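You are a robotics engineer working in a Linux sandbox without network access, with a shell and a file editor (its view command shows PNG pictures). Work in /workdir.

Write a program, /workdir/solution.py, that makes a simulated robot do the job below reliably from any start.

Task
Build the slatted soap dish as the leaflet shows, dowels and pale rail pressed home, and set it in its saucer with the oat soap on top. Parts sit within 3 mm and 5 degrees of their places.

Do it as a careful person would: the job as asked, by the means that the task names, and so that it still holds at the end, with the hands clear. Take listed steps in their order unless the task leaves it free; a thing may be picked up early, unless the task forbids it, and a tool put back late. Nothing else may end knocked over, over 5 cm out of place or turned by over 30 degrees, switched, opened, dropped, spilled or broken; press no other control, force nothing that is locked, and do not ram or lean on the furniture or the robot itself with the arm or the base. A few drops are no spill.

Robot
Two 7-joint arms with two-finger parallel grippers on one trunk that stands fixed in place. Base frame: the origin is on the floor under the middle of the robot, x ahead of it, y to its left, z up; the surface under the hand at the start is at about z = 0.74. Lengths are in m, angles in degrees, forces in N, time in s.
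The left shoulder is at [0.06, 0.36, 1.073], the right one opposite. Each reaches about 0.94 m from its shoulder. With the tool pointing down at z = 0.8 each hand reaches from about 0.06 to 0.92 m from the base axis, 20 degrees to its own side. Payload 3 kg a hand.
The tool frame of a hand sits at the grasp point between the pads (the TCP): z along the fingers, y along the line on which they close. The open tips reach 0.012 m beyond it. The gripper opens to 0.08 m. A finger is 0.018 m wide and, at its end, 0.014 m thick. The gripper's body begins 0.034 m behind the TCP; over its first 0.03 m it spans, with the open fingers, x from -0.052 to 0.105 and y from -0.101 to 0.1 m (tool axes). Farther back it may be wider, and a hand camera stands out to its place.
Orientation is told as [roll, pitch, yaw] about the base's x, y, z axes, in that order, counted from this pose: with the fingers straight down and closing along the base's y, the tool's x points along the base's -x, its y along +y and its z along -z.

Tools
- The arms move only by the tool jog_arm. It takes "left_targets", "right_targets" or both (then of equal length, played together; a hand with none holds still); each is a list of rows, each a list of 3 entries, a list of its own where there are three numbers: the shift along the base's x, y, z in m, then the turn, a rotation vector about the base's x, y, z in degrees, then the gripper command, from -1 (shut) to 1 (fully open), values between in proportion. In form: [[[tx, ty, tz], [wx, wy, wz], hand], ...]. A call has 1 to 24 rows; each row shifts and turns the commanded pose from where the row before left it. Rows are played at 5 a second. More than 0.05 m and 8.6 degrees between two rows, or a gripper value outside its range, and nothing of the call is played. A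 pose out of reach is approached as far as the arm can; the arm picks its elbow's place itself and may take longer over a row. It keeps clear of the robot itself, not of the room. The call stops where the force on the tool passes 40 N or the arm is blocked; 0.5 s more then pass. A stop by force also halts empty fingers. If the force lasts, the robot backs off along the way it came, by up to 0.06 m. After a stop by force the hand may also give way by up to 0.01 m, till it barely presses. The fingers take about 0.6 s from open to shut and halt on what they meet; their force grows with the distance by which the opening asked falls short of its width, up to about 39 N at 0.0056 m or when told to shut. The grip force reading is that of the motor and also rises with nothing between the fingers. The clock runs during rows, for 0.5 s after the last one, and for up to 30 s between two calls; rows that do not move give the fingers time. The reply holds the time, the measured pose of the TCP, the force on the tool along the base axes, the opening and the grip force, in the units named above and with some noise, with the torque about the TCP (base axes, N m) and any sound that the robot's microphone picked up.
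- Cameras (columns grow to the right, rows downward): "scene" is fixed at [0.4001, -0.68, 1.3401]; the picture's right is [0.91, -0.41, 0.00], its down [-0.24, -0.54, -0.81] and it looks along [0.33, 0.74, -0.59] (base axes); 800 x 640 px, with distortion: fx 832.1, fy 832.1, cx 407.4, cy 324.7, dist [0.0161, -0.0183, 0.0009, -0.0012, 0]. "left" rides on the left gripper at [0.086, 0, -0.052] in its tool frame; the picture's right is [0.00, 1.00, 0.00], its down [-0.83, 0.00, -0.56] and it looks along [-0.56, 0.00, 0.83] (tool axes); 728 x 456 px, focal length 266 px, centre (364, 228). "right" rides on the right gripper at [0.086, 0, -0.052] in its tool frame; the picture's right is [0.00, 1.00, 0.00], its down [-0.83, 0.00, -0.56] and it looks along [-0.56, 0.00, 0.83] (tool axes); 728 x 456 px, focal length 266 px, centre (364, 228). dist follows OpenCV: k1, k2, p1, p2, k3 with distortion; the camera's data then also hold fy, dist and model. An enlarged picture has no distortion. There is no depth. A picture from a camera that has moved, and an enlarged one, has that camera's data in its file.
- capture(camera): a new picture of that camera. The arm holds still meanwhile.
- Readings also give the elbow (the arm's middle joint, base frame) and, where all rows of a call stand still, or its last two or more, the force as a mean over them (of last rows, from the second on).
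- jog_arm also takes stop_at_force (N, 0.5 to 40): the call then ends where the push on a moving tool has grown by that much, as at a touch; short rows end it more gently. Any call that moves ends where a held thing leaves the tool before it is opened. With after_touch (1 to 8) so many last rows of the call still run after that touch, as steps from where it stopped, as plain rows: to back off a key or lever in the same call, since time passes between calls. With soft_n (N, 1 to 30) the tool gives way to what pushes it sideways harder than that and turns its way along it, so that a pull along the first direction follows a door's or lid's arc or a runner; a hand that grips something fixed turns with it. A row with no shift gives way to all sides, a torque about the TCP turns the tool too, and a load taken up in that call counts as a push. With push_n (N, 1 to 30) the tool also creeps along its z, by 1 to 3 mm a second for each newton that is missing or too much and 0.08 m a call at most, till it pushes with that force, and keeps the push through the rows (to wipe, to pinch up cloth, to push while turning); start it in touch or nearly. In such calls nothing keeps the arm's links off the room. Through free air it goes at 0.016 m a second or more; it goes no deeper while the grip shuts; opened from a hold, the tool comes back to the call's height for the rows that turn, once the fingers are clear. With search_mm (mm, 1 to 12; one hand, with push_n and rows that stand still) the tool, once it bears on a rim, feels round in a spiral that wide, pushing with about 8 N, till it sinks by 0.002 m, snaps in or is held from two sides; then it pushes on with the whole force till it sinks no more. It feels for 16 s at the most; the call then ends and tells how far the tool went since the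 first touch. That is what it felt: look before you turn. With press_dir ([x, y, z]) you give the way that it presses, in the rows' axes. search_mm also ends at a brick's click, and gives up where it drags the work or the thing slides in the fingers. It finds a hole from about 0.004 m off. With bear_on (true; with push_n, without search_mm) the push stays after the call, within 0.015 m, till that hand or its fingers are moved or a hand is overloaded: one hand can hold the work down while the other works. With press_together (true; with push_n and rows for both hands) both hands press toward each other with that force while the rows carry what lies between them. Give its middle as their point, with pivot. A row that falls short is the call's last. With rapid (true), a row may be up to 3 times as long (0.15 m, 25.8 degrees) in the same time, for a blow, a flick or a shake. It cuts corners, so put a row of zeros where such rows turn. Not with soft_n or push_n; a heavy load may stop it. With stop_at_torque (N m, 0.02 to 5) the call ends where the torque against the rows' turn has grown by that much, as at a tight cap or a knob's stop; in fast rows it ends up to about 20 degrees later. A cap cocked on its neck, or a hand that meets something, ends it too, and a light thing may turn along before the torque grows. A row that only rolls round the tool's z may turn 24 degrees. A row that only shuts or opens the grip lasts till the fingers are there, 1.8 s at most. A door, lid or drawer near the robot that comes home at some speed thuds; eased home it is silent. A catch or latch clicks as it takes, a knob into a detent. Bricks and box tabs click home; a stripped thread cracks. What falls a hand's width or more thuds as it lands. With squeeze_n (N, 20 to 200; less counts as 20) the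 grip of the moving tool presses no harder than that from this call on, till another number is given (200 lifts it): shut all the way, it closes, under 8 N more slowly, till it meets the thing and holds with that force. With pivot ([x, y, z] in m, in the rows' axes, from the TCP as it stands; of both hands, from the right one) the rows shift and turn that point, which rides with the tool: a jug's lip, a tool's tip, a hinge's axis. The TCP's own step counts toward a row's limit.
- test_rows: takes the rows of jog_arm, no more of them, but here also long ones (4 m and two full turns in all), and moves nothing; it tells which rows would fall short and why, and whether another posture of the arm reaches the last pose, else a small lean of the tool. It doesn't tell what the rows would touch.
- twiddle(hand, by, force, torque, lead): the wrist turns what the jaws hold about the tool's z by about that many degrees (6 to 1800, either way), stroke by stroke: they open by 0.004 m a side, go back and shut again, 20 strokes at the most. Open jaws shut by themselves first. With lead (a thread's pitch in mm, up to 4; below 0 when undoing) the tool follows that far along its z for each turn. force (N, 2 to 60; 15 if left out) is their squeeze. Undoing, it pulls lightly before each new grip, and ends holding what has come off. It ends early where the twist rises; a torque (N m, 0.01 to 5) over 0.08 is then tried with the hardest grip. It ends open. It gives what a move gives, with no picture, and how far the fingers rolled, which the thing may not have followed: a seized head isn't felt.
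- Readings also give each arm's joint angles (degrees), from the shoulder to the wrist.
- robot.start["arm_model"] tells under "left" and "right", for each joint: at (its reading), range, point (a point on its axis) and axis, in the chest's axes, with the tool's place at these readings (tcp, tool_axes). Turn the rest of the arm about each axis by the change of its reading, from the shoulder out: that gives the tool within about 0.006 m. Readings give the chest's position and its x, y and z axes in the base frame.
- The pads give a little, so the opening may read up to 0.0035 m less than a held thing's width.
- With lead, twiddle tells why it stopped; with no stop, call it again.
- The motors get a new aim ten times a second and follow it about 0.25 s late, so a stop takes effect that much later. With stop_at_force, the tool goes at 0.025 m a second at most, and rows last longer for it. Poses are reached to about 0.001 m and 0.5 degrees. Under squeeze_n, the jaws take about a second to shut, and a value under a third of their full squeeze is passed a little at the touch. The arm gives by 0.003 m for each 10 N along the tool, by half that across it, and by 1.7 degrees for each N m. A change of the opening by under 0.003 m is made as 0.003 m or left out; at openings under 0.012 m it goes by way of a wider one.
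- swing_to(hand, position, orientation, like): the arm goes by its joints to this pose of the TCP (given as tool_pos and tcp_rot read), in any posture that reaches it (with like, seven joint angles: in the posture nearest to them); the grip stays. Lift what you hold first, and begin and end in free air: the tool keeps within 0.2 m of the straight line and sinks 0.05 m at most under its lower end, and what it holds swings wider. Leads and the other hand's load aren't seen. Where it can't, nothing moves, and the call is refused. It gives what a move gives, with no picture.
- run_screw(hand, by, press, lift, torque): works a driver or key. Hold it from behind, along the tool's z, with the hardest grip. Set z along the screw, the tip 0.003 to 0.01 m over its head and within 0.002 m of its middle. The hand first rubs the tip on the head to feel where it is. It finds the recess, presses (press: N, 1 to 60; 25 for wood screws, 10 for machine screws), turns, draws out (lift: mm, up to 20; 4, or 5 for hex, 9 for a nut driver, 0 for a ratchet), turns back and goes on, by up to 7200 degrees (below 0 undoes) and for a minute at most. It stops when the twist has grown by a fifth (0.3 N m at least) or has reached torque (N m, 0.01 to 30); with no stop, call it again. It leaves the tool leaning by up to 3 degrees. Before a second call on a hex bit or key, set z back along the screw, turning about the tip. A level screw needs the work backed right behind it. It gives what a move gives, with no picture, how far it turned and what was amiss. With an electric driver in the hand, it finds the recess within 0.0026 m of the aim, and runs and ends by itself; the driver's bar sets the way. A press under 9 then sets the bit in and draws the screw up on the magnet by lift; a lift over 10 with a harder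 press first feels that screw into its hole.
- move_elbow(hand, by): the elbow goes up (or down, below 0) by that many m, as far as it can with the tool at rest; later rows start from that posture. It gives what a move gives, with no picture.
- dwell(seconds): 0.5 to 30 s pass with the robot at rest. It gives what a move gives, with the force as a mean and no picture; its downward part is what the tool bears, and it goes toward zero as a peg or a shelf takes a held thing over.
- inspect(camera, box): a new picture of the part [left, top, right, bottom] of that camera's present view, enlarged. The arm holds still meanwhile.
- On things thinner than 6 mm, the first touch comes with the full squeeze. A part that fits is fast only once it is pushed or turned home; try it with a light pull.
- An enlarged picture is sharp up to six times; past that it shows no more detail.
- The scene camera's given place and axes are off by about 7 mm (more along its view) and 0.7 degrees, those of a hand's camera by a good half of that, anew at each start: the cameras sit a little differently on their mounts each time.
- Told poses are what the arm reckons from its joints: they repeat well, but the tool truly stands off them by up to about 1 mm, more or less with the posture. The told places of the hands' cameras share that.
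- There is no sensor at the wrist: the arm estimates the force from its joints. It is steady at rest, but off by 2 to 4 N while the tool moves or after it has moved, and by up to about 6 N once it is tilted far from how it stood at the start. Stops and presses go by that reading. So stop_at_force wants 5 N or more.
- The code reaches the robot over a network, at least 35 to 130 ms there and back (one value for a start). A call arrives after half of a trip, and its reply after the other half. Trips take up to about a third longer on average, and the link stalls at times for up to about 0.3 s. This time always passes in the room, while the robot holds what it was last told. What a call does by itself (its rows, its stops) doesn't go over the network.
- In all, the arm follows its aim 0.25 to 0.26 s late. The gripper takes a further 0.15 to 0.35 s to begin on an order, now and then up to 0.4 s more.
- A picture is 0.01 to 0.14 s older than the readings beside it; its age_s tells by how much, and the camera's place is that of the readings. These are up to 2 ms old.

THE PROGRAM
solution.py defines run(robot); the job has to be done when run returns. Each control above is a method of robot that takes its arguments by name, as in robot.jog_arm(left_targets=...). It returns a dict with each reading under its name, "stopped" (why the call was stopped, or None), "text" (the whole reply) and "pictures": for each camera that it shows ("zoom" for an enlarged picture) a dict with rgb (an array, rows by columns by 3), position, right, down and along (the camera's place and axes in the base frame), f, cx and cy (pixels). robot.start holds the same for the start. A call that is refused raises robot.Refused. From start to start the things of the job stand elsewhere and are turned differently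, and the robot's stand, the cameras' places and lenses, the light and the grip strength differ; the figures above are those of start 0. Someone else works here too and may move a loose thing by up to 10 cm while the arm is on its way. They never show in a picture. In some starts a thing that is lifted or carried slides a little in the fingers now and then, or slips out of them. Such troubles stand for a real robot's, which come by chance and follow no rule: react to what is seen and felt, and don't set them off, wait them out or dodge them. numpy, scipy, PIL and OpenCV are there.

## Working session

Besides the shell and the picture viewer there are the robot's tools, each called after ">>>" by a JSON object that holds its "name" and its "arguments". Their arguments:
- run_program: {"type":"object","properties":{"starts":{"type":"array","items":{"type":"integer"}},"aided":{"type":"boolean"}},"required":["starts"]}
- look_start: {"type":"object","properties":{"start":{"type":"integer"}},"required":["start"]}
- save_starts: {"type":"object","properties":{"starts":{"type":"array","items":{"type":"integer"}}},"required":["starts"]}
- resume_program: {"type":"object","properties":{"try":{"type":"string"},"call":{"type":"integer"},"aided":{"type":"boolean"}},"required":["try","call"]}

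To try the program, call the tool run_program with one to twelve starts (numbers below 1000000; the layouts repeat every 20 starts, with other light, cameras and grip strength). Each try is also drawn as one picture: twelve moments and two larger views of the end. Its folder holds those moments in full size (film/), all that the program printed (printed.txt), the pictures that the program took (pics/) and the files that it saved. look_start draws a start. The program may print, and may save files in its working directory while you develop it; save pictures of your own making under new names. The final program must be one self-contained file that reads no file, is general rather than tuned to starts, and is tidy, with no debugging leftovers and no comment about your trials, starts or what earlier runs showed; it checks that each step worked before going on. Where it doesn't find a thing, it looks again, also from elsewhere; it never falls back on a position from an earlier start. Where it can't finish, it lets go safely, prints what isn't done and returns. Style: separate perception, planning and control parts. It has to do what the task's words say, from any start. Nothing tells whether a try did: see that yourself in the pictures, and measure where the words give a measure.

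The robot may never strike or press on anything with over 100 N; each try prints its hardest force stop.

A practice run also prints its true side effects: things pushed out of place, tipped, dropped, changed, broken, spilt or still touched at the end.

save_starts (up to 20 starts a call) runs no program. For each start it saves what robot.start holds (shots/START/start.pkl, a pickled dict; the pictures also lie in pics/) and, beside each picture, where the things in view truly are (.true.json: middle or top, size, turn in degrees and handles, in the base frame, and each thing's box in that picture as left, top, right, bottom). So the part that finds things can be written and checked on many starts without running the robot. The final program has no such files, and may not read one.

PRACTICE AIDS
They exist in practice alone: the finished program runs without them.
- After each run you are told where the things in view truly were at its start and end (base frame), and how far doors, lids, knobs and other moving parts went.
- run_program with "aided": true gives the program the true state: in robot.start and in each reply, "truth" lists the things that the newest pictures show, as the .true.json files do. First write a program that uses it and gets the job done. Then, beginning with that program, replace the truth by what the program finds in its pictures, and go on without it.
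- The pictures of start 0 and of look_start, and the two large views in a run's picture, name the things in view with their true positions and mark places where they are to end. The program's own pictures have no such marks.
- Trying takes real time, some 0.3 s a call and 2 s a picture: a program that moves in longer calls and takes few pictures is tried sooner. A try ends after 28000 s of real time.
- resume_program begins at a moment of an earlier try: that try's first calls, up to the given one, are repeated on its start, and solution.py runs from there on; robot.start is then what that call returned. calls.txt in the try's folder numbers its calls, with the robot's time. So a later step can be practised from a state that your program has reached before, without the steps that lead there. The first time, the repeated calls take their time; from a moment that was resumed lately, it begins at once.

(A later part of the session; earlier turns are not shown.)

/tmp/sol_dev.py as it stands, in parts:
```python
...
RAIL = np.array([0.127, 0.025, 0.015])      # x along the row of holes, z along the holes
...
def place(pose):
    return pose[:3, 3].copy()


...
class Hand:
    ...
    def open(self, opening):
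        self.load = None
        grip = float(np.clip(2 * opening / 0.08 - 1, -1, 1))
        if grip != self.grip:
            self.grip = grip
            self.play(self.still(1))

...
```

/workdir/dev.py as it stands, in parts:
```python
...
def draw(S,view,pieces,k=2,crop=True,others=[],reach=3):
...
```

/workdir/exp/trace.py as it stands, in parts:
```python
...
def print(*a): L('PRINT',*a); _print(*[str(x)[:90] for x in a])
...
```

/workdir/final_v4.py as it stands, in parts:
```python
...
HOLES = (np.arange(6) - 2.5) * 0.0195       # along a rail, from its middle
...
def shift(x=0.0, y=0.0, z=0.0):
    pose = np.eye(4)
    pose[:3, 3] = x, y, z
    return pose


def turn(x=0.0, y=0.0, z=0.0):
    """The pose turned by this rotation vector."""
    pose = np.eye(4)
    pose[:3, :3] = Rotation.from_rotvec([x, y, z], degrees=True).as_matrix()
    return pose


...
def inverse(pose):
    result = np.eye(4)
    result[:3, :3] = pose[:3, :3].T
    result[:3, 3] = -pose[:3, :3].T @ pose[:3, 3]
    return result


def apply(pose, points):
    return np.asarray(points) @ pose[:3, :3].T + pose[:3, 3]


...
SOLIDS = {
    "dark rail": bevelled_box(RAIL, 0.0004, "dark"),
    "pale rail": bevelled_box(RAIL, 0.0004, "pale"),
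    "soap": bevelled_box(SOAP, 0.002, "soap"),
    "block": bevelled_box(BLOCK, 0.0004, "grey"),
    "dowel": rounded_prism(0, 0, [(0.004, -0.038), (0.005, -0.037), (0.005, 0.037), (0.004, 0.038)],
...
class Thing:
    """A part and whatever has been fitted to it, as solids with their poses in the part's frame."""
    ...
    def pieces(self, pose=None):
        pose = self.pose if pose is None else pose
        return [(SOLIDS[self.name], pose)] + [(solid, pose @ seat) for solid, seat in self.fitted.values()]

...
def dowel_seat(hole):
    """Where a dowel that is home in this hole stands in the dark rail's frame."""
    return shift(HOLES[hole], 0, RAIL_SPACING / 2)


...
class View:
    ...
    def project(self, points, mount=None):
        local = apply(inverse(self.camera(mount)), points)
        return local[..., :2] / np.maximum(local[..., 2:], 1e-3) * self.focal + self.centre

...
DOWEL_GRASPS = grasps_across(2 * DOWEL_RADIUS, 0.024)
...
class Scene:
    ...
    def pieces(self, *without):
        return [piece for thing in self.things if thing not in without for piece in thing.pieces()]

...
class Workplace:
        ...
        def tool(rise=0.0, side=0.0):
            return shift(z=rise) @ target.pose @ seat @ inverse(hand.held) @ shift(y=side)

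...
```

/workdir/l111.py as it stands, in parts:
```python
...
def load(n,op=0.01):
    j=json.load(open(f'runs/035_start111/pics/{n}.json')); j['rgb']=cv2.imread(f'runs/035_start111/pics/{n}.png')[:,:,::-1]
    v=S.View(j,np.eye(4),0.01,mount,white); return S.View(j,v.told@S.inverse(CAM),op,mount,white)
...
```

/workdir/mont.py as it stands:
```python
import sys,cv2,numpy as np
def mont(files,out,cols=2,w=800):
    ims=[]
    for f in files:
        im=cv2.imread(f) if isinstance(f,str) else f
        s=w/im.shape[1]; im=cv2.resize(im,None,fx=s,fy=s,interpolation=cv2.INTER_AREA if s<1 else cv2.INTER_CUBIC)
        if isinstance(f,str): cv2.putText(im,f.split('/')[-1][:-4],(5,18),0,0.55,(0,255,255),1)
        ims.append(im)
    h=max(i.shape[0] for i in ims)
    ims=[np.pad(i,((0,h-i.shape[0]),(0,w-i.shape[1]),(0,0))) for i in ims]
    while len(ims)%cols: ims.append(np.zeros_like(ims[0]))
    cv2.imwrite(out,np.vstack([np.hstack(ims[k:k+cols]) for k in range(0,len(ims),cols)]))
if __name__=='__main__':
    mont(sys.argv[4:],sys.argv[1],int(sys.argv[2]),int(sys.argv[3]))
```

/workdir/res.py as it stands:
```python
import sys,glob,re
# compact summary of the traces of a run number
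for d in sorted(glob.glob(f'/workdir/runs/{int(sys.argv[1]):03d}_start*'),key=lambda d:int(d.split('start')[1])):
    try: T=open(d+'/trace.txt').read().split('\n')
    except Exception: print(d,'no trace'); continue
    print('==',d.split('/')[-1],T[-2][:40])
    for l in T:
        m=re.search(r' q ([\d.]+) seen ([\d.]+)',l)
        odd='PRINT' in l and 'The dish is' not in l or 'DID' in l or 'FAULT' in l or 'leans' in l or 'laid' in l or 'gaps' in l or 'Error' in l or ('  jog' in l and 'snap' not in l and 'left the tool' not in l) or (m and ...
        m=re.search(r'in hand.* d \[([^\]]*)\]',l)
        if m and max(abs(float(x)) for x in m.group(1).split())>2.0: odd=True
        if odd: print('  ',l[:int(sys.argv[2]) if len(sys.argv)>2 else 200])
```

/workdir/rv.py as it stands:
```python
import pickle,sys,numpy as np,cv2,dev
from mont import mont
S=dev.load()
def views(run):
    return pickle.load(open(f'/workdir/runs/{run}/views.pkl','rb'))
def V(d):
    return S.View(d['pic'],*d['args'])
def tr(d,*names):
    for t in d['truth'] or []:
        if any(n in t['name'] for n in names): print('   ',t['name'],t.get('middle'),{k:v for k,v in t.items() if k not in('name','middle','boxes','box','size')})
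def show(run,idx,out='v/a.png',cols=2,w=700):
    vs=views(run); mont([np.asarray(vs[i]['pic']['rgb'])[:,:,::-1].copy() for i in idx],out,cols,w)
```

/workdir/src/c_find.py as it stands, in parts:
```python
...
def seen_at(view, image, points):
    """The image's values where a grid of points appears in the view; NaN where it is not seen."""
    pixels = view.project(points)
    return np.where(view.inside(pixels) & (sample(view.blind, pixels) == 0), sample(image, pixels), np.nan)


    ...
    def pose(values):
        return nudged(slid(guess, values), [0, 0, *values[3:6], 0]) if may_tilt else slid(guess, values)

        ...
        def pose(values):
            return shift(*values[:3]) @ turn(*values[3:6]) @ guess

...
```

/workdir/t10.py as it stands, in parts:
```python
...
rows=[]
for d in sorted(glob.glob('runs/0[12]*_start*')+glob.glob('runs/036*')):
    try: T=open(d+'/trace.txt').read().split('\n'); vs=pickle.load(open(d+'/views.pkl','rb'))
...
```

```bash
cd /workdir && sed "s#glob.glob('runs/0\[12\]\*_start\*')+glob.glob('runs/036\*')#glob.glob('runs/040*')#" t10.py > t12.py && python3 t12.py; python3 res.py 40 150 | grep -v -E "hand_over|gaps|leans"; grep -n -A22 "take .* soap" runs/040_start4/trace.txt | cut -c1-190 | head -40
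python3 - <<'E'
from rv import *
vs=[v for v in views('040_start111') if abs(v['pic']['f']-266)>5]
mont([np.asarray(vs[i]['pic']['rgb'])[:,:,::-1].copy() for i in (1,3,5,7)],'v/a.png',2,560)
E
```

```text
49
1 7 dowel -0.02±0.33 rail -0.26±0.63 aim -0.23±0.74 max -1.2 1.3 misses []
2 8 dowel -0.39±0.30 rail -0.30±0.63 aim 0.09±0.60 max -0.9 1.0 misses []
3 7 dowel -0.04±0.47 rail -0.00±0.76 aim 0.04±0.84 max -1.6 1.0 misses [('040_start111', np.float64(-0.2)), ('040_start25', np.float64(-1.6))]
4 6 dowel -0.08±0.58 rail -0.11±0.53 aim -0.03±0.52 max -0.8 0.7 misses []
5 7 dowel -0.31±0.31 rail 0.09±0.55 aim 0.40±0.57 max -0.4 1.1 misses []
6 6 dowel 0.08±0.55 rail 0.13±0.68 aim 0.05±0.24 max -0.2 0.5 misses []
== 040_start4 [399 639s] cpu 65.649603392
   [73 136s] PRINT fit dowel 2: the dowel slipped out of the left hand
   [85 158s]   DID look_again []
   [321 491s]   laid [0.0006 0.0644] [0.1756 8.944 ]
   [333 508s]   in hand soap v 49 [-0.1  0.7 17.1] d [-0.2  0.7  4.6  0.   0.1  0.1] q 0.96 seen 0.73
   [347 525s] PRINT lay the soap on the dish: the soap came to rest on something
   [360 550s]   DID look_again []
   [364 587s]   laid [0.     0.1981] [ 0.6259 78.8275]
   [372 605s]   in hand soap v 57 [-0.3  0.2 21.1] d [-0.5  0.2  4.   0.  -0.1  0. ] q 0.97 seen 0.72
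   [396 632s]   laid [0.0004 0.0956] [0.0006 0.218 ]
== 040_start9 [391 649s] cpu 78.055325036
   [192 283s] PRINT fit dowel 6: the dowel slipped out of the left hand
   [203 304s]   DID look_again []
   [250 391s]   DID press_dowel [np.int64(1), array([-0.0004,  0.0019])]
   [335 528s]   laid [0.0004 0.1752] [ 0.2174 32.8325]
   [340 535s]   locate soap v 50 [ 0.3553 -0.0928  0.753 ] -64.2 d [-1.9  3.3 -0.3] q 0.02 seen 1.0
   [340 535s]   locate soap v 50 [ 0.35   -0.0992  0.753 ] -65.8 d [-7.2 -3.  -1.9] q 0.01 seen 1.0
   [340 535s] PRINT lay the soap on the dish: the soap is not where it was
   [351 558s]   DID look_again []
   [357 602s]   laid [0.0004 0.1711] [ 0.2485 32.8542]
   [388 642s]   laid [0.0003 0.1254] [0.0004 0.0092]
== 040_start10 [336 499s] cpu 25.338167434
   [300 451s]   laid [0.0005 0.0523] [ 0.1901 28.3973]
   [332 492s]   laid [0.0005 0.1577] [0.0004 0.0536]
== 040_start13 [327 499s] cpu 23.783228784000002
   [288 445s]   laid [0.0005 0.4937] [ 0.2035 57.3983]
   [324 493s]   laid [0.0005 0.3768] [0.0004 0.0493]
== 040_start25 [360 551s] cpu 29.654683427000002
   [115 202s]   locate dark rail v 23 [0.4117 0.0032 0.7475] 157.3 d [ 0.3 -0.9 -0.4] q 0.04 seen 1.06
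   [242 371s]   DID press_dowel [np.int64(0), array([ 0.0008, -0.    ])]
   [327 505s]   laid [0.0003 0.216 ] [ 0.2072 18.7743]
   [357 544s]   laid [0.0001 0.137 ] [0.0005 0.5114]
== 040_start29 [355 506s] cpu 20.074203959
   [291 425s]   laid [0.0019 0.0694] [ 0.2193 33.0672]
   [320 460s]   laid [0.0007 0.252 ] [ 0.2182 32.7476]
   [352 500s]   laid [0.0007 0.2471] [0.0007 0.2648]
== 040_start100 [379 562s] cpu 22.485799507
   [236 347s]   DID press_dowel [np.int64(1), array([0.002 , 0.0003])]
   [308 466s]   DID put_away []
   [343 512s]   laid [0.0005 0.0724] [ 0.1747 44.1257]
   [376 555s]   laid [0.0003 0.0339] [0.0005 0.0523]
== 040_start111 [393 609s] cpu 25.303573054999998
   [214 323s]   in hand dowel v 32 [-0.  -0.6 34.2] d [-0.1 -0.4  9.4 -0.2 -1.  -0. ] q 1.0 seen 0.74
   [248 364s]   DID press_dowel [0, (0.0, 0.0)]
   [334 510s]   laid [0.0007 0.3026] [ 0.2808 68.9545]
   [361 555s]   DID move_aside ['soap']
   [390 602s]   laid [0.0006 0.3277] [0.0011 0.0106]
103:[329 503s]   take right soap [ 0.5612 -0.1567  0.7655] yaw -268 op 0.0498 24.3
104-[333 508s]   in hand soap v 49 [-0.1  0.7 17.1] d [-0.2  0.7  4.6  0.   0.1  0.1] q 0.96 seen 0.73
105-[333 508s]   locate dark rail v 49 [ 0.7183 -0.0248  0.757 ] 101.3 d [-0.3  0.1 -0.2] q 0.97 seen 2.04
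106-[335 510s]   in hand soap v 50 [-0.4  0.2 17. ] d [-0.2 -0.5 -0.1  0.  -0.   0. ] q 0.98 seen 0.63
107-[335 510s]   locate dark rail v 50 [ 0.7187 -0.0248  0.757 ] 101.3 d [ 0.4  0.  -0. ] q 0.92 seen 2.01
108-[337 512s]   in hand soap v 51 [ 0.2 -0.1 17.2] d [ 0.6 -0.2  0.2  0.   0.  -0.1] q 1.0 seen 0.62
109-[337 512s]   locate dark rail v 51 [ 0.7188 -0.0251  0.757 ] 101.3 d [ 0.1 -0.3  0. ] q 0.92 seen 1.81
110-[346 524s]   press 4.6:9(0.2,0.2)
111-[347 525s] PRINT lay the soap on the dish: the soap came to rest on something
112-[352 537s]   elbow left [-10.  -6.  56. 124.   6.  59.  42.] -> [-10.  -6.  56. 124.   6.  59.  42.] [0.0001 0.0001 0.    ] 1.0
113-[355 540s]   elbow left [-10. -37.  29. 151.  18.  63.   6.] -> [ -4. -35.  24. 151.  15.  62.   9.] [0.0003 0.     0.0001] 1.1
114-[360 550s]   search block (array([0.6891, 0.1554, 0.752 ]), -23, array([0., 0., 1.]))
115-[360 550s]   search saucer (array([ 0.682 , -0.032 ,  0.7465]), -78, array([0., 0., 1.]))
116-[360 550s]   search dark rail (array([ 0.7188, -0.0252,  0.757 ]), -79, array([ 0.,  1., -0.]))
117-[360 550s]   DID look_again []
118-[364 587s]   locate saucer v 56 [ 0.6819 -0.0322  0.7465] -78.3 d [-0.8  0.6  0.1] q 0.93 seen 0.96
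119-[364 587s]   locate dark rail v 56 [ 0.7177 -0.0249  0.757 ] 101.5 d [-1.1  0.2  0.2] q 0.87 seen 4.01
120-[364 587s]   laid [0.     0.1981] [ 0.6259 78.8275]
121-[367 596s]   elbow right [ -7. -38. -16. 152. -10.  66. -15.] -> [ -5. -38. -17. 152. -11.  66. -14.] [ 0.0001  0.0002 -0.0003] 1.1
122-[372 605s]   in hand soap v 57 [-0.3  0.2 21.1] d [-0.5  0.2  4.   0.  -0.1  0. ] q 0.97 seen 0.72
123-[372 605s]   locate dark rail v 57 [ 0.7186 -0.0249  0.757 ] 101.3 d [ 0.9  0.  -0.2] q 0.95 seen 2.2
124-[374 607s]   in hand soap v 58 [-0.1  0.3 21.2] d [ 0.2  0.1  0.1  0.   0.1 -0. ] q 0.97 seen 0.62
125-[374 607s]   locate dark rail v 58 [ 0.7185 -0.0251  0.757 ] 101.3 d [-0.1 -0.2  0. ] q 0.95 seen 2.16
```

View /workdir/v/a.png

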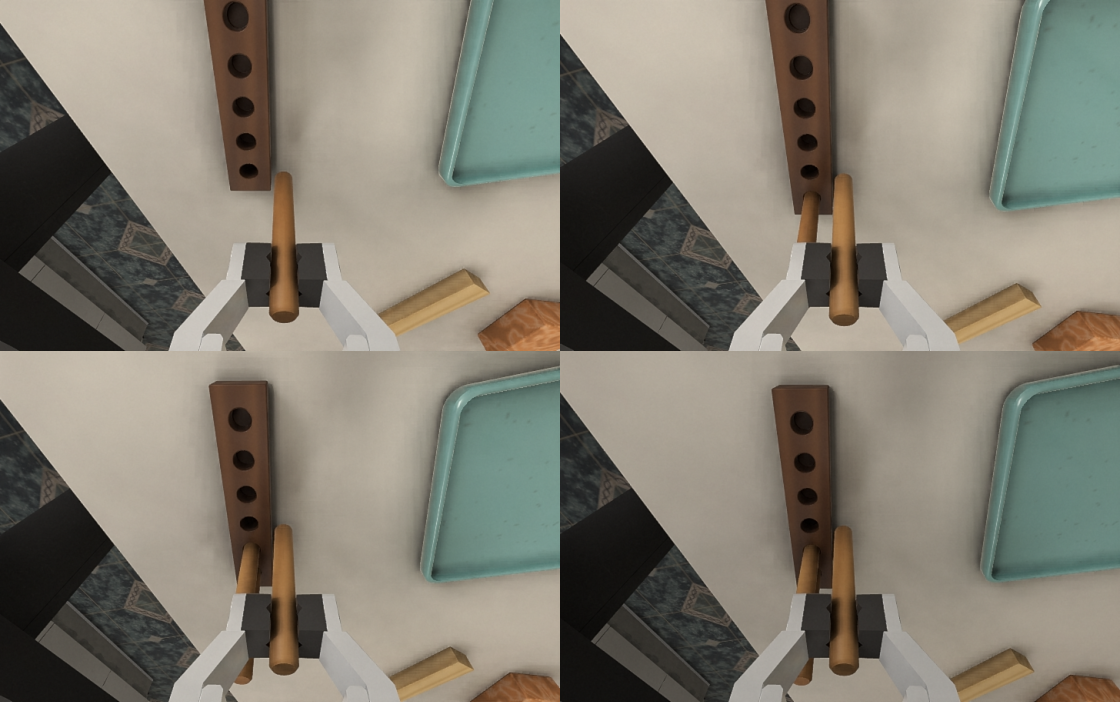

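```bash
cd /workdir && for n in 111 25; do echo == $n; awk '/in hand dowel/{c++} c>=5 && c<=9' runs/040_start$n/trace.txt | cut -c1-200 | head -22; done; python3 - <<'E'
from rv import *
for n,idx in ((111,range(20,26)),(25,range(20,27))):
    vs=views(f'040_start{n}')
    for i in idx:
        print(n,i,vs[i]['n'],S.place(vs[i]['args'][0]).round(4),[(t['centre'],t['yaw']) for t in vs[i]['truth'] if t['name']=='dark rail'])
E
```

```text
== 111
[103 184s]   in hand dowel v 21 [ 0.4 -0.7 24.6] d [ 0.3 -0.5  0.4  0.1 -0.4  0. ] q 1.0 seen 0.84
[103 184s]   locate dark rail v 21 [0.5404 0.1716 0.7475] -103.8 d [ 0.7 -0.1 -0.1] q 0.99 seen 1.11
[105 187s]   in hand dowel v 22 [-0.1 -0.5 24.6] d [-0.4  0.2 -0.   0.  -0.1  0. ] q 1.0 seen 0.84
[105 187s]   locate dark rail v 22 [0.5404 0.1719 0.7475] -104.0 d [-0.1  0.3 -0.2] q 0.82 seen 0.92
[105 187s]   locate dark rail v 22 [0.5404 0.1719 0.7475] -104.0 d [-0.1  0.3 -0.2] q 0.82 seen 0.92
[112 195s]   press 10.1:0(0.2,0.5) 8.8:3(0.3,0.4) 8.8:6(0.4,0.4) 8.8:12(0.3,0.3) 8.8:11(0.3,0.2) 8.8:13(0.4,0.1)
[117 203s]   in hand dowel v 23 [-0.7 -0.6 24.6] d [-0.6 -0.1  0.2  0.1 -0.5  0. ] q 1.0 seen 0.84
[117 203s]   locate dark rail v 23 [0.5396 0.1689 0.7475] -103.8 d [-0.8 -3.   0.2] q 0.91 seen 1.08
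[119 206s]   in hand dowel v 24 [-0.7 -0.3 24.7] d [-0.1  0.3  0.1  0.  -0.   0. ] q 1.0 seen 0.83
[119 206s]   locate dark rail v 24 [0.5394 0.1691 0.7475] -103.9 d [-0.2  0.2 -0.2] q 0.88 seen 0.92
[134 222s]   jog left [0.5382 0.1596 0.8084] op 0.0101 F [-1.1, 1.0, 16.2]  ['heard: snap']
[137 225s]   press 9.4:1(0.3,0.0) 8.1:-0(0.5,-0.1) 6.9:3(0.3,-0.2) 5.9:6(0.2,-0.1) 5.4:10(0.2,-0.2) 4.7:12(0.5,0.0) 3.9:18(0.5,-0.4) 3.1:21(0.8,-0.4) 1.4:18(0.6,-0.4) -0.3:16(0.8,-0.4)S -0.3:20(0.6,-0
[142 233s]   locate dowel v 25 [0.7218 0.2576 0.783 ] -89.9 d [ 0.  -0.   0.1] q 0.98 seen 0.68
[145 238s]   take left dowel [0.7219 0.2575 0.8072] yaw -90 op 0.0098 43.9
[149 243s]   in hand dowel v 26 [-0.2 -0.4 24.5] d [-0.2 -0.4  0.3  0.  -0.4  0. ] q 1.0 seen 0.83
[149 243s]   locate dark rail v 26 [0.5398 0.1692 0.7475] -103.9 d [0.4 0.1 0. ] q 0.96 seen 0.98
== 25
[101 184s]   in hand dowel v 21 [-0.1  0.5 24.1] d [ 0.   0.6  0.1  0.  -0.1 -0. ] q 0.97 seen 0.82
[101 184s]   locate dark rail v 21 [0.4119 0.0039 0.7475] 157.7 d [ 0.1 -0.4  0.3] q 0.75 seen 1.21
[101 184s]   locate dark rail v 21 [0.4119 0.0039 0.7475] 157.7 d [ 0.1 -0.4  0.3] q 0.76 seen 1.21
[103 186s]   in hand dowel v 22 [-0.5  0.6 24. ] d [-0.4  0.  -0.1  0.  -0.   0. ] q 0.82 seen 0.82
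[103 186s]   locate dark rail v 22 [0.4114 0.004  0.7475] 157.7 d [-0.5  0.1  0. ] q 0.87 seen 1.01
[110 194s]   press 10.4:-1(0.3,0.2) 8.9:2(0.4,0.2) 8.9:7(0.6,0.4) 8.9:7(0.4,0.3) 8.9:12(0.5,0.5)
[115 202s]   in hand dowel v 23 [ 0.3  0.5 23.6] d [ 0.8 -0.1 -0.3 -0.   0.6  0. ] q 0.93 seen 0.83
[115 202s]   locate dark rail v 23 [0.4117 0.0032 0.7475] 157.3 d [ 0.3 -0.9 -0.4] q 0.04 seen 1.06
[115 202s]   locate dark rail v 23 [0.4095 0.0131 0.7475] 156.5 d [-1.9  9.  -1.3] q 0.77 seen 1.33
[117 205s]   in hand dowel v 24 [ 0.8  0.4 23.7] d [ 0.4 -0.1  0.1  0.   0.  -0. ] q 0.68 seen 0.83
[117 205s]   locate dark rail v 24 [0.4102 0.0128 0.7475] 156.6 d [ 0.7 -0.3  0.1] q 0.82 seen 1.07
[117 205s]   locate dark rail v 24 [0.4102 0.0128 0.7475] 156.6 d [ 0.7 -0.3  0.1] q 0.81 seen 1.07
[131 220s]   jog right [0.4014 0.0176 0.8077] op 0.0097 F [-0.7, -2.2, 17.6]  ['heard: snap']
[133 221s]   press 10.4:-1(0.0,-0.0) 8.4:-1(0.0,-0.1) 7.1:2(0.0,-0.0) 6.2:5(-0.1,0.1) 5.7:6(-0.2,-0.0) 5.0:9(0.2,0.1) 4.3:13(0.2,0.3) 2.3:15(0.5,0.5) 1.1:15(0.3,0.6) -0.1:18(0.4,0.4)S -0.1:22(0.5,0.6)
[138 228s]   locate dowel v 25 [0.3968 0.1216 0.783 ] 165.1 d [ 0.5 -0.8  0.1] q 0.97 seen 0.67
[141 233s]   take right dowel [0.3965 0.1215 0.8071] yaw -195 op 0.0097 36.0
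[145 241s]   in hand dowel v 26 [ 0.4  0.4 24.3] d [ 0.1  0.4  0.2  0.1 -0.2  0. ] q 0.99 seen 0.84
[145 241s]   locate dark rail v 26 [0.4105 0.0127 0.7475] 156.6 d [ 0.3 -0.1  0. ] q 0.87 seen 1.16
111 20 96 [0.6568 0.3188 0.8562] [([0.541, 0.172, 0.747], -104.0)]
111 21 103 [0.5573 0.1572 0.8476] [([0.541, 0.172, 0.747], -104.0)]
111 22 105 [0.558  0.157  0.8222] [([0.541, 0.172, 0.747], -104.0)]
111 23 117 [0.5579 0.1578 0.847 ] [([0.54, 0.169, 0.747], -104.0)]
111 24 119 [0.5567 0.1549 0.8229] [([0.54, 0.169, 0.747], -104.0)]
111 25 142 [0.7219 0.2576 0.8574] [([0.54, 0.169, 0.747], -104.0)]
25 20 94 [0.4777 0.084  0.857 ] [([0.413, 0.004, 0.747], -22.0)]
25 21 101 [ 0.3951 -0.0099  0.8469] [([0.413, 0.004, 0.747], -22.0)]
25 22 103 [ 0.3955 -0.0112  0.8217] [([0.413, 0.004, 0.747], -22.0)]
25 23 115 [ 0.3955 -0.0103  0.8463] [([0.412, 0.013, 0.747], -23.0)]
25 24 117 [ 0.3925 -0.0005  0.8219] [([0.412, 0.013, 0.747], -23.0)]
25 25 138 [0.3964 0.1223 0.8564] [([0.411, 0.013, 0.747], -23.0)]
25 26 145 [ 0.4113 -0.0097  0.8476] [([0.411, 0.013, 0.747], -23.0)]
```

```bash
cd /workdir && sed -n 100,107p runs/040_start25/calls.txt; python3 - <<'E'
import pickle
Q=pickle.load(open('/workdir/runs/040_start25/joints.pkl','rb'))
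for q in Q:
    if 101<=q[1]<=112: print(q[0],q[1],q[3].round(4),q[2])
E
cat > solution.py <<'E'
def run(robot):
    def show(tag, r):
        z = robot.inspect(camera="right", box=[204, 200, 524, 400])
        print(tag, r["right_tool_pos"], r["right_ft_force"], [(t["centre"], t["tilt"]) for t in z["truth"] if "dark" in t["name"] or "slat" in t["name"] and t["centre"][1] < 0.05])
    show("start", robot.start)
    for k in range(5):
        show(k, robot.jog_arm(right_targets=[[[0.0015, 0.0037, -0.0004], [0, 0, 0], -1.0]]))
E
```

```text
100 184.2 s jog_arm
101 184.2 s inspect
102 186.4 s jog_arm
103 186.4 s inspect
104 188.7 s jog_arm
105 189.7 s jog_arm
106 190.6 s jog_arm
107 191.6 s jog_arm
right 102 [ 0.3955 -0.0112  0.8217] [  45.4   17.     0.7  140.4   -0.6   22.4 -111. ]
right 104 [0.4034 0.0083 0.8198] [  47.9   19.5   -0.9  136.2    0.4   24.6 -110.9]
right 105 [0.4033 0.0083 0.82  ] [  47.8   19.4   -0.7  136.5    0.7   23.8 -111.1]
right 106 [0.4034 0.0083 0.8184] [  47.7   19.7   -0.7  136.5    0.6   23.6 -111.1]
right 107 [0.4035 0.0083 0.8169] [  47.7   19.9   -0.6  136.4    0.6   23.5 -111.1]
right 108 [0.4037 0.0085 0.8169] [  47.7   19.9   -0.6  136.3    0.6   23.7 -111.1]
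right 109 [0.4035 0.0084 0.8169] [  47.8   19.9   -0.7  136.5    0.4   23.3 -110.9]
right 110 [0.4036 0.0086 0.8169] [  47.7   19.9   -0.7  136.4    0.5   23.4 -110.9]
right 111 [0.4036 0.0085 0.8169] [  47.6   19.9   -0.5  136.4    0.5   23.5 -111. ]
right 112 [0.4035 0.0084 0.9249] [  46.4    5.2    0.6  136.2    0.    38.3 -110.6]
```

>>> {"name": "resume_program", "arguments": {"try": "040_start25", "call": 103, "aided": true}}

```text
start 25: the program ran to its end; ended at 191 s after 11 calls; force stops 0; side effects: dish dowel is still touched; picture: runs/041_start25/film.png
truly, at the start (base frame, m): drip saucer middle [0.587, -0.054, 0.746], turned 39.0 degrees; dark rail middle [0.411, 0.005, 0.747], turned -22.0 degrees; oat soap middle [0.601, -0.26, 0.753], turned -122.0 degrees; slat dowel middle [0.397, 0.122, 0.783], turned 91.0 degrees; slat dowel middle [0.398, 0.082, 0.783], turned 91.0 degrees; slat dowel middle [0.437, 0.123, 0.783], turned 91.0 degrees; slat dowel middle [0.438, 0.083, 0.783], turned 91.0 degrees; slat dowel middle [0.477, 0.123, 0.783], turned 91.0 degrees; slat dowel middle [0.478, 0.083, 0.783], turned 91.0 degrees; pale rail middle [0.408, -0.17, 0.747], turned 40.0 degrees; honey lip balm middle [0.605, -0.382, 0.776], turned -100.0 degrees; honey lip balm middle [0.555, -0.382, 0.776], turned -25.0 degrees; rose lip balm middle [0.505, -0.382, 0.776], turned -125.0 degrees; dowel block middle [0.437, 0.103, 0.752], turned -89.0 degrees; rose lip balm middle [0.605, -0.428, 0.776], turned -50.0 degrees; mint lip balm middle [0.555, -0.428, 0.776], turned -150.0 degrees
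truly, at the end (base frame, m): drip saucer middle [0.587, -0.054, 0.746], turned 39.0 degrees; dark rail middle [0.413, 0.004, 0.747], turned -22.0 degrees; oat soap middle [0.601, -0.26, 0.753], turned -122.0 degrees; slat dowel middle [0.397, 0.122, 0.783], turned 91.0 degrees; slat dowel middle [0.368, 0.023, 0.784], turned 115.0 degrees; slat dowel middle [0.437, 0.123, 0.783], turned 91.0 degrees; slat dowel middle [0.386, 0.016, 0.784], turned 114.0 degrees; slat dowel middle [0.477, 0.123, 0.783], turned 91.0 degrees; slat dowel middle [0.403, 0.008, 0.796], turned 128.0 degrees; pale rail middle [0.408, -0.17, 0.747], turned 40.0 degrees; dowel block middle [0.437, 0.103, 0.752], turned -89.0 degrees; rose lip balm middle [0.505, -0.382, 0.776], turned -125.0 degrees; honey lip balm middle [0.555, -0.382, 0.776], turned -25.0 degrees; leaflet middle [0.843, 0.045, 0.873], turned -86.0 degrees; honey lip balm middle [0.605, -0.382, 0.776], turned -100.0 degrees; pouring block middle [0.555, -0.405, 0.75], turned -90.0 degrees
start [0.3953, -0.0112, 0.8218] [0.7, -2.1, 0.8] [([0.413, 0.004, 0.747], 0), ([0.368, 0.023, 0.784], 0), ([0.386, 0.016, 0.784], 1), ([0.395, -0.011, 0.798], 0)]
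0 [0.3969, -0.0078, 0.8216] [0.0, -0.8, -0.3] [([0.413, 0.004, 0.747], 0), ([0.368, 0.023, 0.784], 0), ([0.386, 0.016, 0.784], 1), ([0.397, -0.007, 0.798], 0)]
1 [0.3983, -0.0028, 0.8205] [0.3, -0.8, -0.1] [([0.413, 0.004, 0.747], 0), ([0.368, 0.023, 0.784], 0), ([0.386, 0.016, 0.784], 1), ([0.398, -0.003, 0.796], 0)]
2 [0.3999, 0.0006, 0.8203] [0.3, -1.2, -0.2] [([0.413, 0.004, 0.747], 0), ([0.368, 0.023, 0.784], 0), ([0.386, 0.016, 0.784], 1), ([0.4, 0.001, 0.796], 0)]
3 [0.4018, 0.0039, 0.8208] [-1.0, -2.1, -0.8] [([0.413, 0.004, 0.747], 0), ([0.368, 0.023, 0.784], 0), ([0.386, 0.016, 0.784], 1), ([0.402, 0.004, 0.797], 0)]
4 [0.4028, 0.0074, 0.8202] [1.1, -2.2, 1.4] [([0.413, 0.004, 0.747], 0), ([0.368, 0.023, 0.784], 0), ([0.386, 0.016, 0.784], 1), ([0.403, 0.008, 0.796], 0)]
```

```bash
cd /workdir && cat > solution.py <<'E'
def run(robot):
    def show(tag, r):
        z = robot.inspect(camera="right", box=[204, 200, 524, 400])
        print(tag, r["right_tool_pos"], r["right_ft_force"], [(t["centre"], t["tilt"], t["foot_top_z"]) for t in z["truth"] if "dark" in t["name"] or "slat" in t["name"] and t["centre"][1] < 0.05])
    show("start", robot.start)
    show("later", robot.dwell(seconds=4))
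E
```

```text
(no output)
```

>>> {"name": "resume_program", "arguments": {"try": "040_start25", "call": 104, "aided": true}}

```text
start 25: the program ran to its end; ended at 193 s after 3 calls; force stops 0; side effects: dish dowel is still touched; picture: runs/042_start25/film.png
truly, at the start (base frame, m): drip saucer middle [0.587, -0.054, 0.746], turned 39.0 degrees; dark rail middle [0.411, 0.005, 0.747], turned -22.0 degrees; oat soap middle [0.601, -0.26, 0.753], turned -122.0 degrees; slat dowel middle [0.397, 0.122, 0.783], turned 91.0 degrees; slat dowel middle [0.398, 0.082, 0.783], turned 91.0 degrees; slat dowel middle [0.437, 0.123, 0.783], turned 91.0 degrees; slat dowel middle [0.438, 0.083, 0.783], turned 91.0 degrees; slat dowel middle [0.477, 0.123, 0.783], turned 91.0 degrees; slat dowel middle [0.478, 0.083, 0.783], turned 91.0 degrees; pale rail middle [0.408, -0.17, 0.747], turned 40.0 degrees; honey lip balm middle [0.605, -0.382, 0.776], turned -100.0 degrees; honey lip balm middle [0.555, -0.382, 0.776], turned -25.0 degrees; rose lip balm middle [0.505, -0.382, 0.776], turned -125.0 degrees; dowel block middle [0.437, 0.103, 0.752], turned -89.0 degrees; rose lip balm middle [0.605, -0.428, 0.776], turned -50.0 degrees; mint lip balm middle [0.555, -0.428, 0.776], turned -150.0 degrees
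truly, at the end (base frame, m): drip saucer middle [0.587, -0.054, 0.746], turned 39.0 degrees; dark rail middle [0.413, 0.004, 0.747], turned -22.0 degrees; oat soap middle [0.601, -0.26, 0.753], turned -122.0 degrees; slat dowel middle [0.397, 0.122, 0.783], turned 91.0 degrees; slat dowel middle [0.368, 0.023, 0.784], turned 115.0 degrees; slat dowel middle [0.437, 0.123, 0.783], turned 91.0 degrees; slat dowel middle [0.386, 0.016, 0.784], turned 114.0 degrees; slat dowel middle [0.477, 0.123, 0.783], turned 91.0 degrees; slat dowel middle [0.403, 0.009, 0.796], turned 127.0 degrees; pale rail middle [0.408, -0.17, 0.747], turned 40.0 degrees; dowel block middle [0.437, 0.103, 0.752], turned -89.0 degrees; rose lip balm middle [0.505, -0.382, 0.776], turned -125.0 degrees; honey lip balm middle [0.555, -0.382, 0.776], turned -25.0 degrees; leaflet middle [0.843, 0.045, 0.873], turned -86.0 degrees; honey lip balm middle [0.605, -0.382, 0.776], turned -100.0 degrees; pouring block middle [0.555, -0.405, 0.75], turned -90.0 degrees
start [0.4034, 0.0083, 0.8196] [1.2, -0.9, -0.6] [([0.413, 0.004, 0.747], 0, [0.74, 0.755]), ([0.368, 0.023, 0.784], 0, [0.746, 0.822]), ([0.386, 0.016, 0.784], 1, [0.746, 0.822]), ([0.403, 0.009, 0.796], 0, [0.758, 0.834])]
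later [0.4034, 0.0084, 0.8198] [1.1, -1.0, -0.6] [([0.413, 0.004, 0.747], 0, [0.74, 0.755]), ([0.368, 0.023, 0.784], 0, [0.746, 0.822]), ([0.386, 0.016, 0.784], 1, [0.746, 0.822]), ([0.403, 0.009, 0.796], 0, [0.758, 0.834])]
```

>>> {"name": "resume_program", "arguments": {"try": "040_start25", "call": 106, "aided": true}}

```text
start 25: the program ran to its end; ended at 195 s after 3 calls; force stops 0; side effects: dish dowel is still touched; picture: runs/043_start25/film.png
truly, at the start (base frame, m): drip saucer middle [0.587, -0.054, 0.746], turned 39.0 degrees; dark rail middle [0.411, 0.005, 0.747], turned -22.0 degrees; oat soap middle [0.601, -0.26, 0.753], turned -122.0 degrees; slat dowel middle [0.397, 0.122, 0.783], turned 91.0 degrees; slat dowel middle [0.398, 0.082, 0.783], turned 91.0 degrees; slat dowel middle [0.437, 0.123, 0.783], turned 91.0 degrees; slat dowel middle [0.438, 0.083, 0.783], turned 91.0 degrees; slat dowel middle [0.477, 0.123, 0.783], turned 91.0 degrees; slat dowel middle [0.478, 0.083, 0.783], turned 91.0 degrees; pale rail middle [0.408, -0.17, 0.747], turned 40.0 degrees; honey lip balm middle [0.605, -0.382, 0.776], turned -100.0 degrees; honey lip balm middle [0.555, -0.382, 0.776], turned -25.0 degrees; rose lip balm middle [0.505, -0.382, 0.776], turned -125.0 degrees; dowel block middle [0.437, 0.103, 0.752], turned -89.0 degrees; rose lip balm middle [0.605, -0.428, 0.776], turned -50.0 degrees; mint lip balm middle [0.555, -0.428, 0.776], turned -150.0 degrees
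truly, at the end (base frame, m): drip saucer middle [0.587, -0.054, 0.746], turned 39.0 degrees; dark rail middle [0.413, 0.004, 0.747], turned -22.0 degrees; oat soap middle [0.601, -0.26, 0.753], turned -122.0 degrees; slat dowel middle [0.397, 0.122, 0.783], turned 91.0 degrees; slat dowel middle [0.368, 0.023, 0.784], turned 115.0 degrees; slat dowel middle [0.437, 0.123, 0.783], turned 91.0 degrees; slat dowel middle [0.386, 0.016, 0.784], turned 114.0 degrees; slat dowel middle [0.477, 0.123, 0.783], turned 91.0 degrees; slat dowel middle [0.403, 0.009, 0.794], turned 127.0 degrees; pale rail middle [0.408, -0.17, 0.747], turned 40.0 degrees; dowel block middle [0.437, 0.103, 0.752], turned -89.0 degrees; rose lip balm middle [0.505, -0.382, 0.776], turned -125.0 degrees; honey lip balm middle [0.555, -0.382, 0.776], turned -25.0 degrees; leaflet middle [0.843, 0.045, 0.873], turned -86.0 degrees; honey lip balm middle [0.605, -0.382, 0.776], turned -100.0 degrees; pouring block middle [0.555, -0.405, 0.75], turned -90.0 degrees
start [0.4034, 0.0083, 0.8182] [-0.5, -3.5, -0.9] [([0.413, 0.004, 0.747], 0, [0.74, 0.755]), ([0.368, 0.023, 0.784], 0, [0.746, 0.822]), ([0.386, 0.016, 0.784], 1, [0.746, 0.822]), ([0.403, 0.009, 0.794], 0, [0.756, 0.832])]
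later [0.4034, 0.0082, 0.8182] [-0.5, -3.4, -0.8] [([0.413, 0.004, 0.747], 0, [0.74, 0.755]), ([0.368, 0.023, 0.784], 0, [0.746, 0.822]), ([0.386, 0.016, 0.784], 1, [0.746, 0.822]), ([0.403, 0.009, 0.794], 0, [0.756, 0.832])]
```

>>> {"name": "resume_program", "arguments": {"try": "040_start25", "call": 110, "aided": true}}

```text
start 25: the program ran to its end; ended at 199 s after 3 calls; force stops 0; side effects: dish dowel is still touched; picture: runs/044_start25/film.png
truly, at the start (base frame, m): drip saucer middle [0.587, -0.054, 0.746], turned 39.0 degrees; dark rail middle [0.411, 0.005, 0.747], turned -22.0 degrees; oat soap middle [0.601, -0.26, 0.753], turned -122.0 degrees; slat dowel middle [0.397, 0.122, 0.783], turned 91.0 degrees; slat dowel middle [0.398, 0.082, 0.783], turned 91.0 degrees; slat dowel middle [0.437, 0.123, 0.783], turned 91.0 degrees; slat dowel middle [0.438, 0.083, 0.783], turned 91.0 degrees; slat dowel middle [0.477, 0.123, 0.783], turned 91.0 degrees; slat dowel middle [0.478, 0.083, 0.783], turned 91.0 degrees; pale rail middle [0.408, -0.17, 0.747], turned 40.0 degrees; honey lip balm middle [0.605, -0.382, 0.776], turned -100.0 degrees; honey lip balm middle [0.555, -0.382, 0.776], turned -25.0 degrees; rose lip balm middle [0.505, -0.382, 0.776], turned -125.0 degrees; dowel block middle [0.437, 0.103, 0.752], turned -89.0 degrees; rose lip balm middle [0.605, -0.428, 0.776], turned -50.0 degrees; mint lip balm middle [0.555, -0.428, 0.776], turned -150.0 degrees
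truly, at the end (base frame, m): drip saucer middle [0.587, -0.054, 0.746], turned 39.0 degrees; dark rail middle [0.412, 0.013, 0.747], turned -23.0 degrees; oat soap middle [0.601, -0.26, 0.753], turned -122.0 degrees; slat dowel middle [0.397, 0.122, 0.783], turned 91.0 degrees; slat dowel middle [0.367, 0.032, 0.784], turned 114.0 degrees; slat dowel middle [0.437, 0.123, 0.783], turned 91.0 degrees; slat dowel middle [0.385, 0.025, 0.784], turned 112.0 degrees; slat dowel middle [0.477, 0.123, 0.783], turned 91.0 degrees; slat dowel middle [0.404, 0.009, 0.793], turned 124.0 degrees; pale rail middle [0.408, -0.17, 0.747], turned 40.0 degrees; dowel block middle [0.437, 0.103, 0.752], turned -89.0 degrees; rose lip balm middle [0.505, -0.382, 0.776], turned -125.0 degrees; honey lip balm middle [0.555, -0.382, 0.776], turned -25.0 degrees; leaflet middle [0.843, 0.045, 0.873], turned -86.0 degrees; honey lip balm middle [0.605, -0.382, 0.776], turned -100.0 degrees; pouring block middle [0.555, -0.405, 0.75], turned -90.0 degrees
start [0.4035, 0.0086, 0.8169] [-1.5, -5.5, 11.7] [([0.412, 0.013, 0.747], 0, [0.74, 0.755]), ([0.367, 0.032, 0.784], 0, [0.746, 0.822]), ([0.385, 0.025, 0.784], 1, [0.746, 0.822]), ([0.404, 0.009, 0.793], 1, [0.755, 0.831])]
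later [0.4035, 0.0088, 0.8169] [-1.3, -4.7, 11.3] [([0.412, 0.013, 0.747], 0, [0.74, 0.755]), ([0.367, 0.032, 0.784], 0, [0.746, 0.822]), ([0.385, 0.025, 0.784], 1, [0.746, 0.822]), ([0.404, 0.009, 0.793], 1, [0.755, 0.831])]
```

```bash
cd /workdir && cp final_v4.py solution.py && python3 - <<'E'
from rv import *
vs=views('040_start25'); ims=[]
for i,(x,y,yaw),held in ((22,(0.4114,0.004,157.7),(-0.5,0.6,24.0)),(24,(0.4102,0.0128,156.6),(0.8,0.4,23.7))):
    v=V(vs[i]); fr=S.Thing('dark rail',S.shift(x,y,0.7475)@S.turn(z=yaw)); fr.fitted={5-k:(S.SOLIDS['dowel'],S.dowel_seat(5-k)) for k in range(2)}
    H=S.inverse(S.DOWEL_GRASPS[0].tool); H[:3,3]=np.array(held)/1e3
    im=dev.draw(S,v,fr.pieces()+[(S.SOLIDS['dowel'],v.tool@H)],k=2,crop=False)
    for hx in S.HOLES[:4]:
        a=np.linspace(0,6.28,24); px=v.project(S.apply(fr.pose,np.c_[hx+0.0055*np.cos(a),0.0055*np.sin(a),0*a+0.0075]))
        for q in px: cv2.circle(im,tuple(int(t) for t in (q+.5)*2),1,(0,255,255),-1)
    ims.append(im[40:860,600:960])
mont(ims,'v/a.png',2,500)
E
```

```text
(no output)
```

View /workdir/v/a.png

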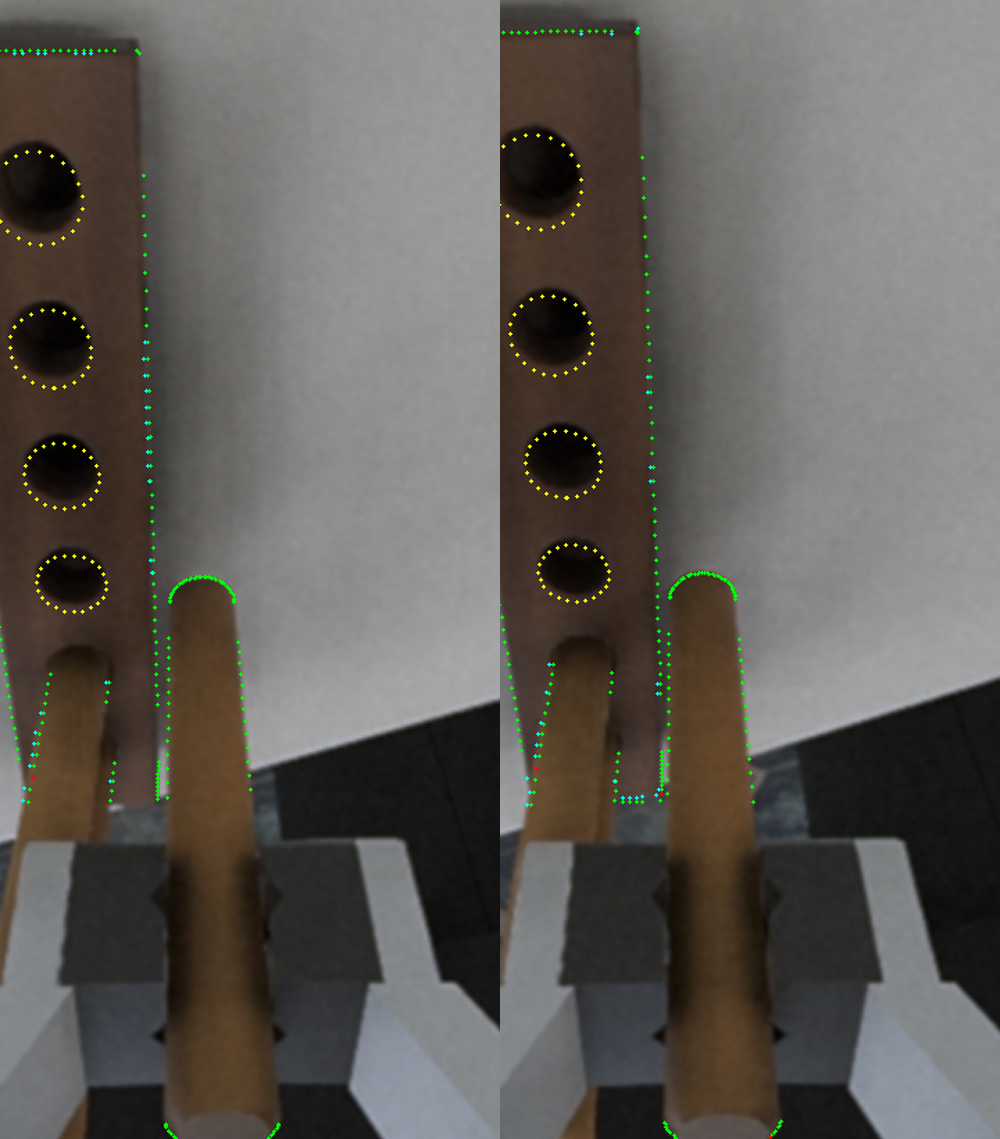

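```bash
cd /workdir && sed -i "s#glob.glob('runs/0\[12\]\*_start\*')+glob.glob('runs/036\*')#glob.glob('runs/0[12]*_start*')+glob.glob('runs/036*')+glob.glob('runs/040*')#" t10.py && python3 t10.py | head -1 && cat > t13.py <<'E'
from rv import *
from scipy import ndimage
rows=pickle.load(open('v/rows.pkl','rb')); cache={}; out=[]
def off(view,frame,R=0.0055):
    offsets=np.arange(-0.004,0.004,0.0001)
    rims=np.array([[x-R,y,S.RAIL[2]/2] for hole,x in enumerate(S.HOLES) if hole not in frame.fitted for y in (-0.001,0,0.001)])
    grid=S.apply(frame.pose,rims[:,None]+offsets[:,None]*[1,0,0])
    L=S.seen_at(view,view.rgb[...,0],grid); L=L[np.isfinite(L).all(1)]
    if not len(L): return 0,0,0
    shade=L.mean(0); fall=-ndimage.gaussian_filter1d(shade,3,order=1,mode='nearest')/shade.max()
    return offsets[fall.argmax()],fall.max(),len(L)//3
for x in rows:
    if x['tilt']: continue
    if x['d'] not in cache: cache={x['d']:pickle.load(open(x['d']+'/views.pkl','rb'))}
    v=V(cache[x['d']][x['n']]); fr=S.Thing('dark rail',S.shift(*x['rail'])@S.turn(z=x['yaw']))
    if fr.pose[:3,0]@v.tool[:3,0]>0: print('reversed',x['d']); continue
    fr.fitted={5-i:0 for i in range(x['k'])}
    o,c,n=off(v,fr); out.append((x['k'],x['re']-x['de'],o*1e3,c,n,x['d'],x['n']))
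pickle.dump(out,open('v/off.pkl','wb'))
for k in range(6):
    r=[o for o in out if o[0]==k]; e=np.array([o[1] for o in r]); o_=np.array([o[2] for o in r]); c=np.array([o[3] for o in r]); e2=e-o_
    print(k+1,len(r),'before %.2f±%.2f (%.1f..%.1f) offset %.2f±%.2f after %.2f±%.2f (%.1f..%.1f) contrast min %.3f med %.3f holes'%(e.mean(),e.std(),e.min(),e.max(),o_.mean(),o_.std(),e2.mean(),e2.std(),e2.min(),e2.max(),c.min(),np.median(c)),min(o[4] for o in r))
print([(o[5][5:],o[6],o[0]+1,round(o[1],1),round(o[2],1),round(float(o[3]),3)) for o in out if abs(o[1])>1.35 or abs(o[1]-o[2])>1.35])
E
python3 t13.py | sed 's/np.float64//g'
```

```text
365
1 58 before -0.06±0.61 (-1.4..1.3) offset -0.18±0.24 after 0.12±0.54 (-0.9..1.3) contrast min 0.049 med 0.065 holes 3
2 53 before 0.16±0.49 (-1.2..1.2) offset -0.12±0.24 after 0.28±0.38 (-0.5..1.3) contrast min 0.047 med 0.065 holes 3
3 50 before 0.07±1.01 (-3.3..2.6) offset -0.02±0.89 after 0.09±0.47 (-0.9..0.9) contrast min 0.048 med 0.064 holes 3
4 50 before 0.15±0.49 (-0.8..1.4) offset 0.05±0.19 after 0.09±0.51 (-0.8..1.2) contrast min 0.047 med 0.064 holes 3
5 48 before 0.14±0.51 (-1.0..1.1) offset -0.05±0.17 after 0.19±0.51 (-0.9..1.3) contrast min 0.038 med 0.065 holes 2
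6 48 before 0.19±0.41 (-0.8..0.9) offset -0.13±0.13 after 0.32±0.42 (-0.7..1.2) contrast min 0.032 med 0.065 holes 1
[('021_start10', 27, 4, (1.4), (0.2), 0.055), ('021_start17', 22, 3, (1.7), (1.7), 0.071), ('021_start9', 32, 3, (-1.6), (-0.7), 0.076), ('025_start9', 27, 3, (-3.3), (-2.6), 0.076), ('025_start9', 29, 3, (-2.1), (-2.8), 0.08), ('026_start25', 22, 3, (2.6), (2.3), 0.066), ('029_start49', 24, 1, (-1.4), (-0.5), 0.064), ('040_start25', 22, 3, (-1.6), (-1.2), 0.063)]
```

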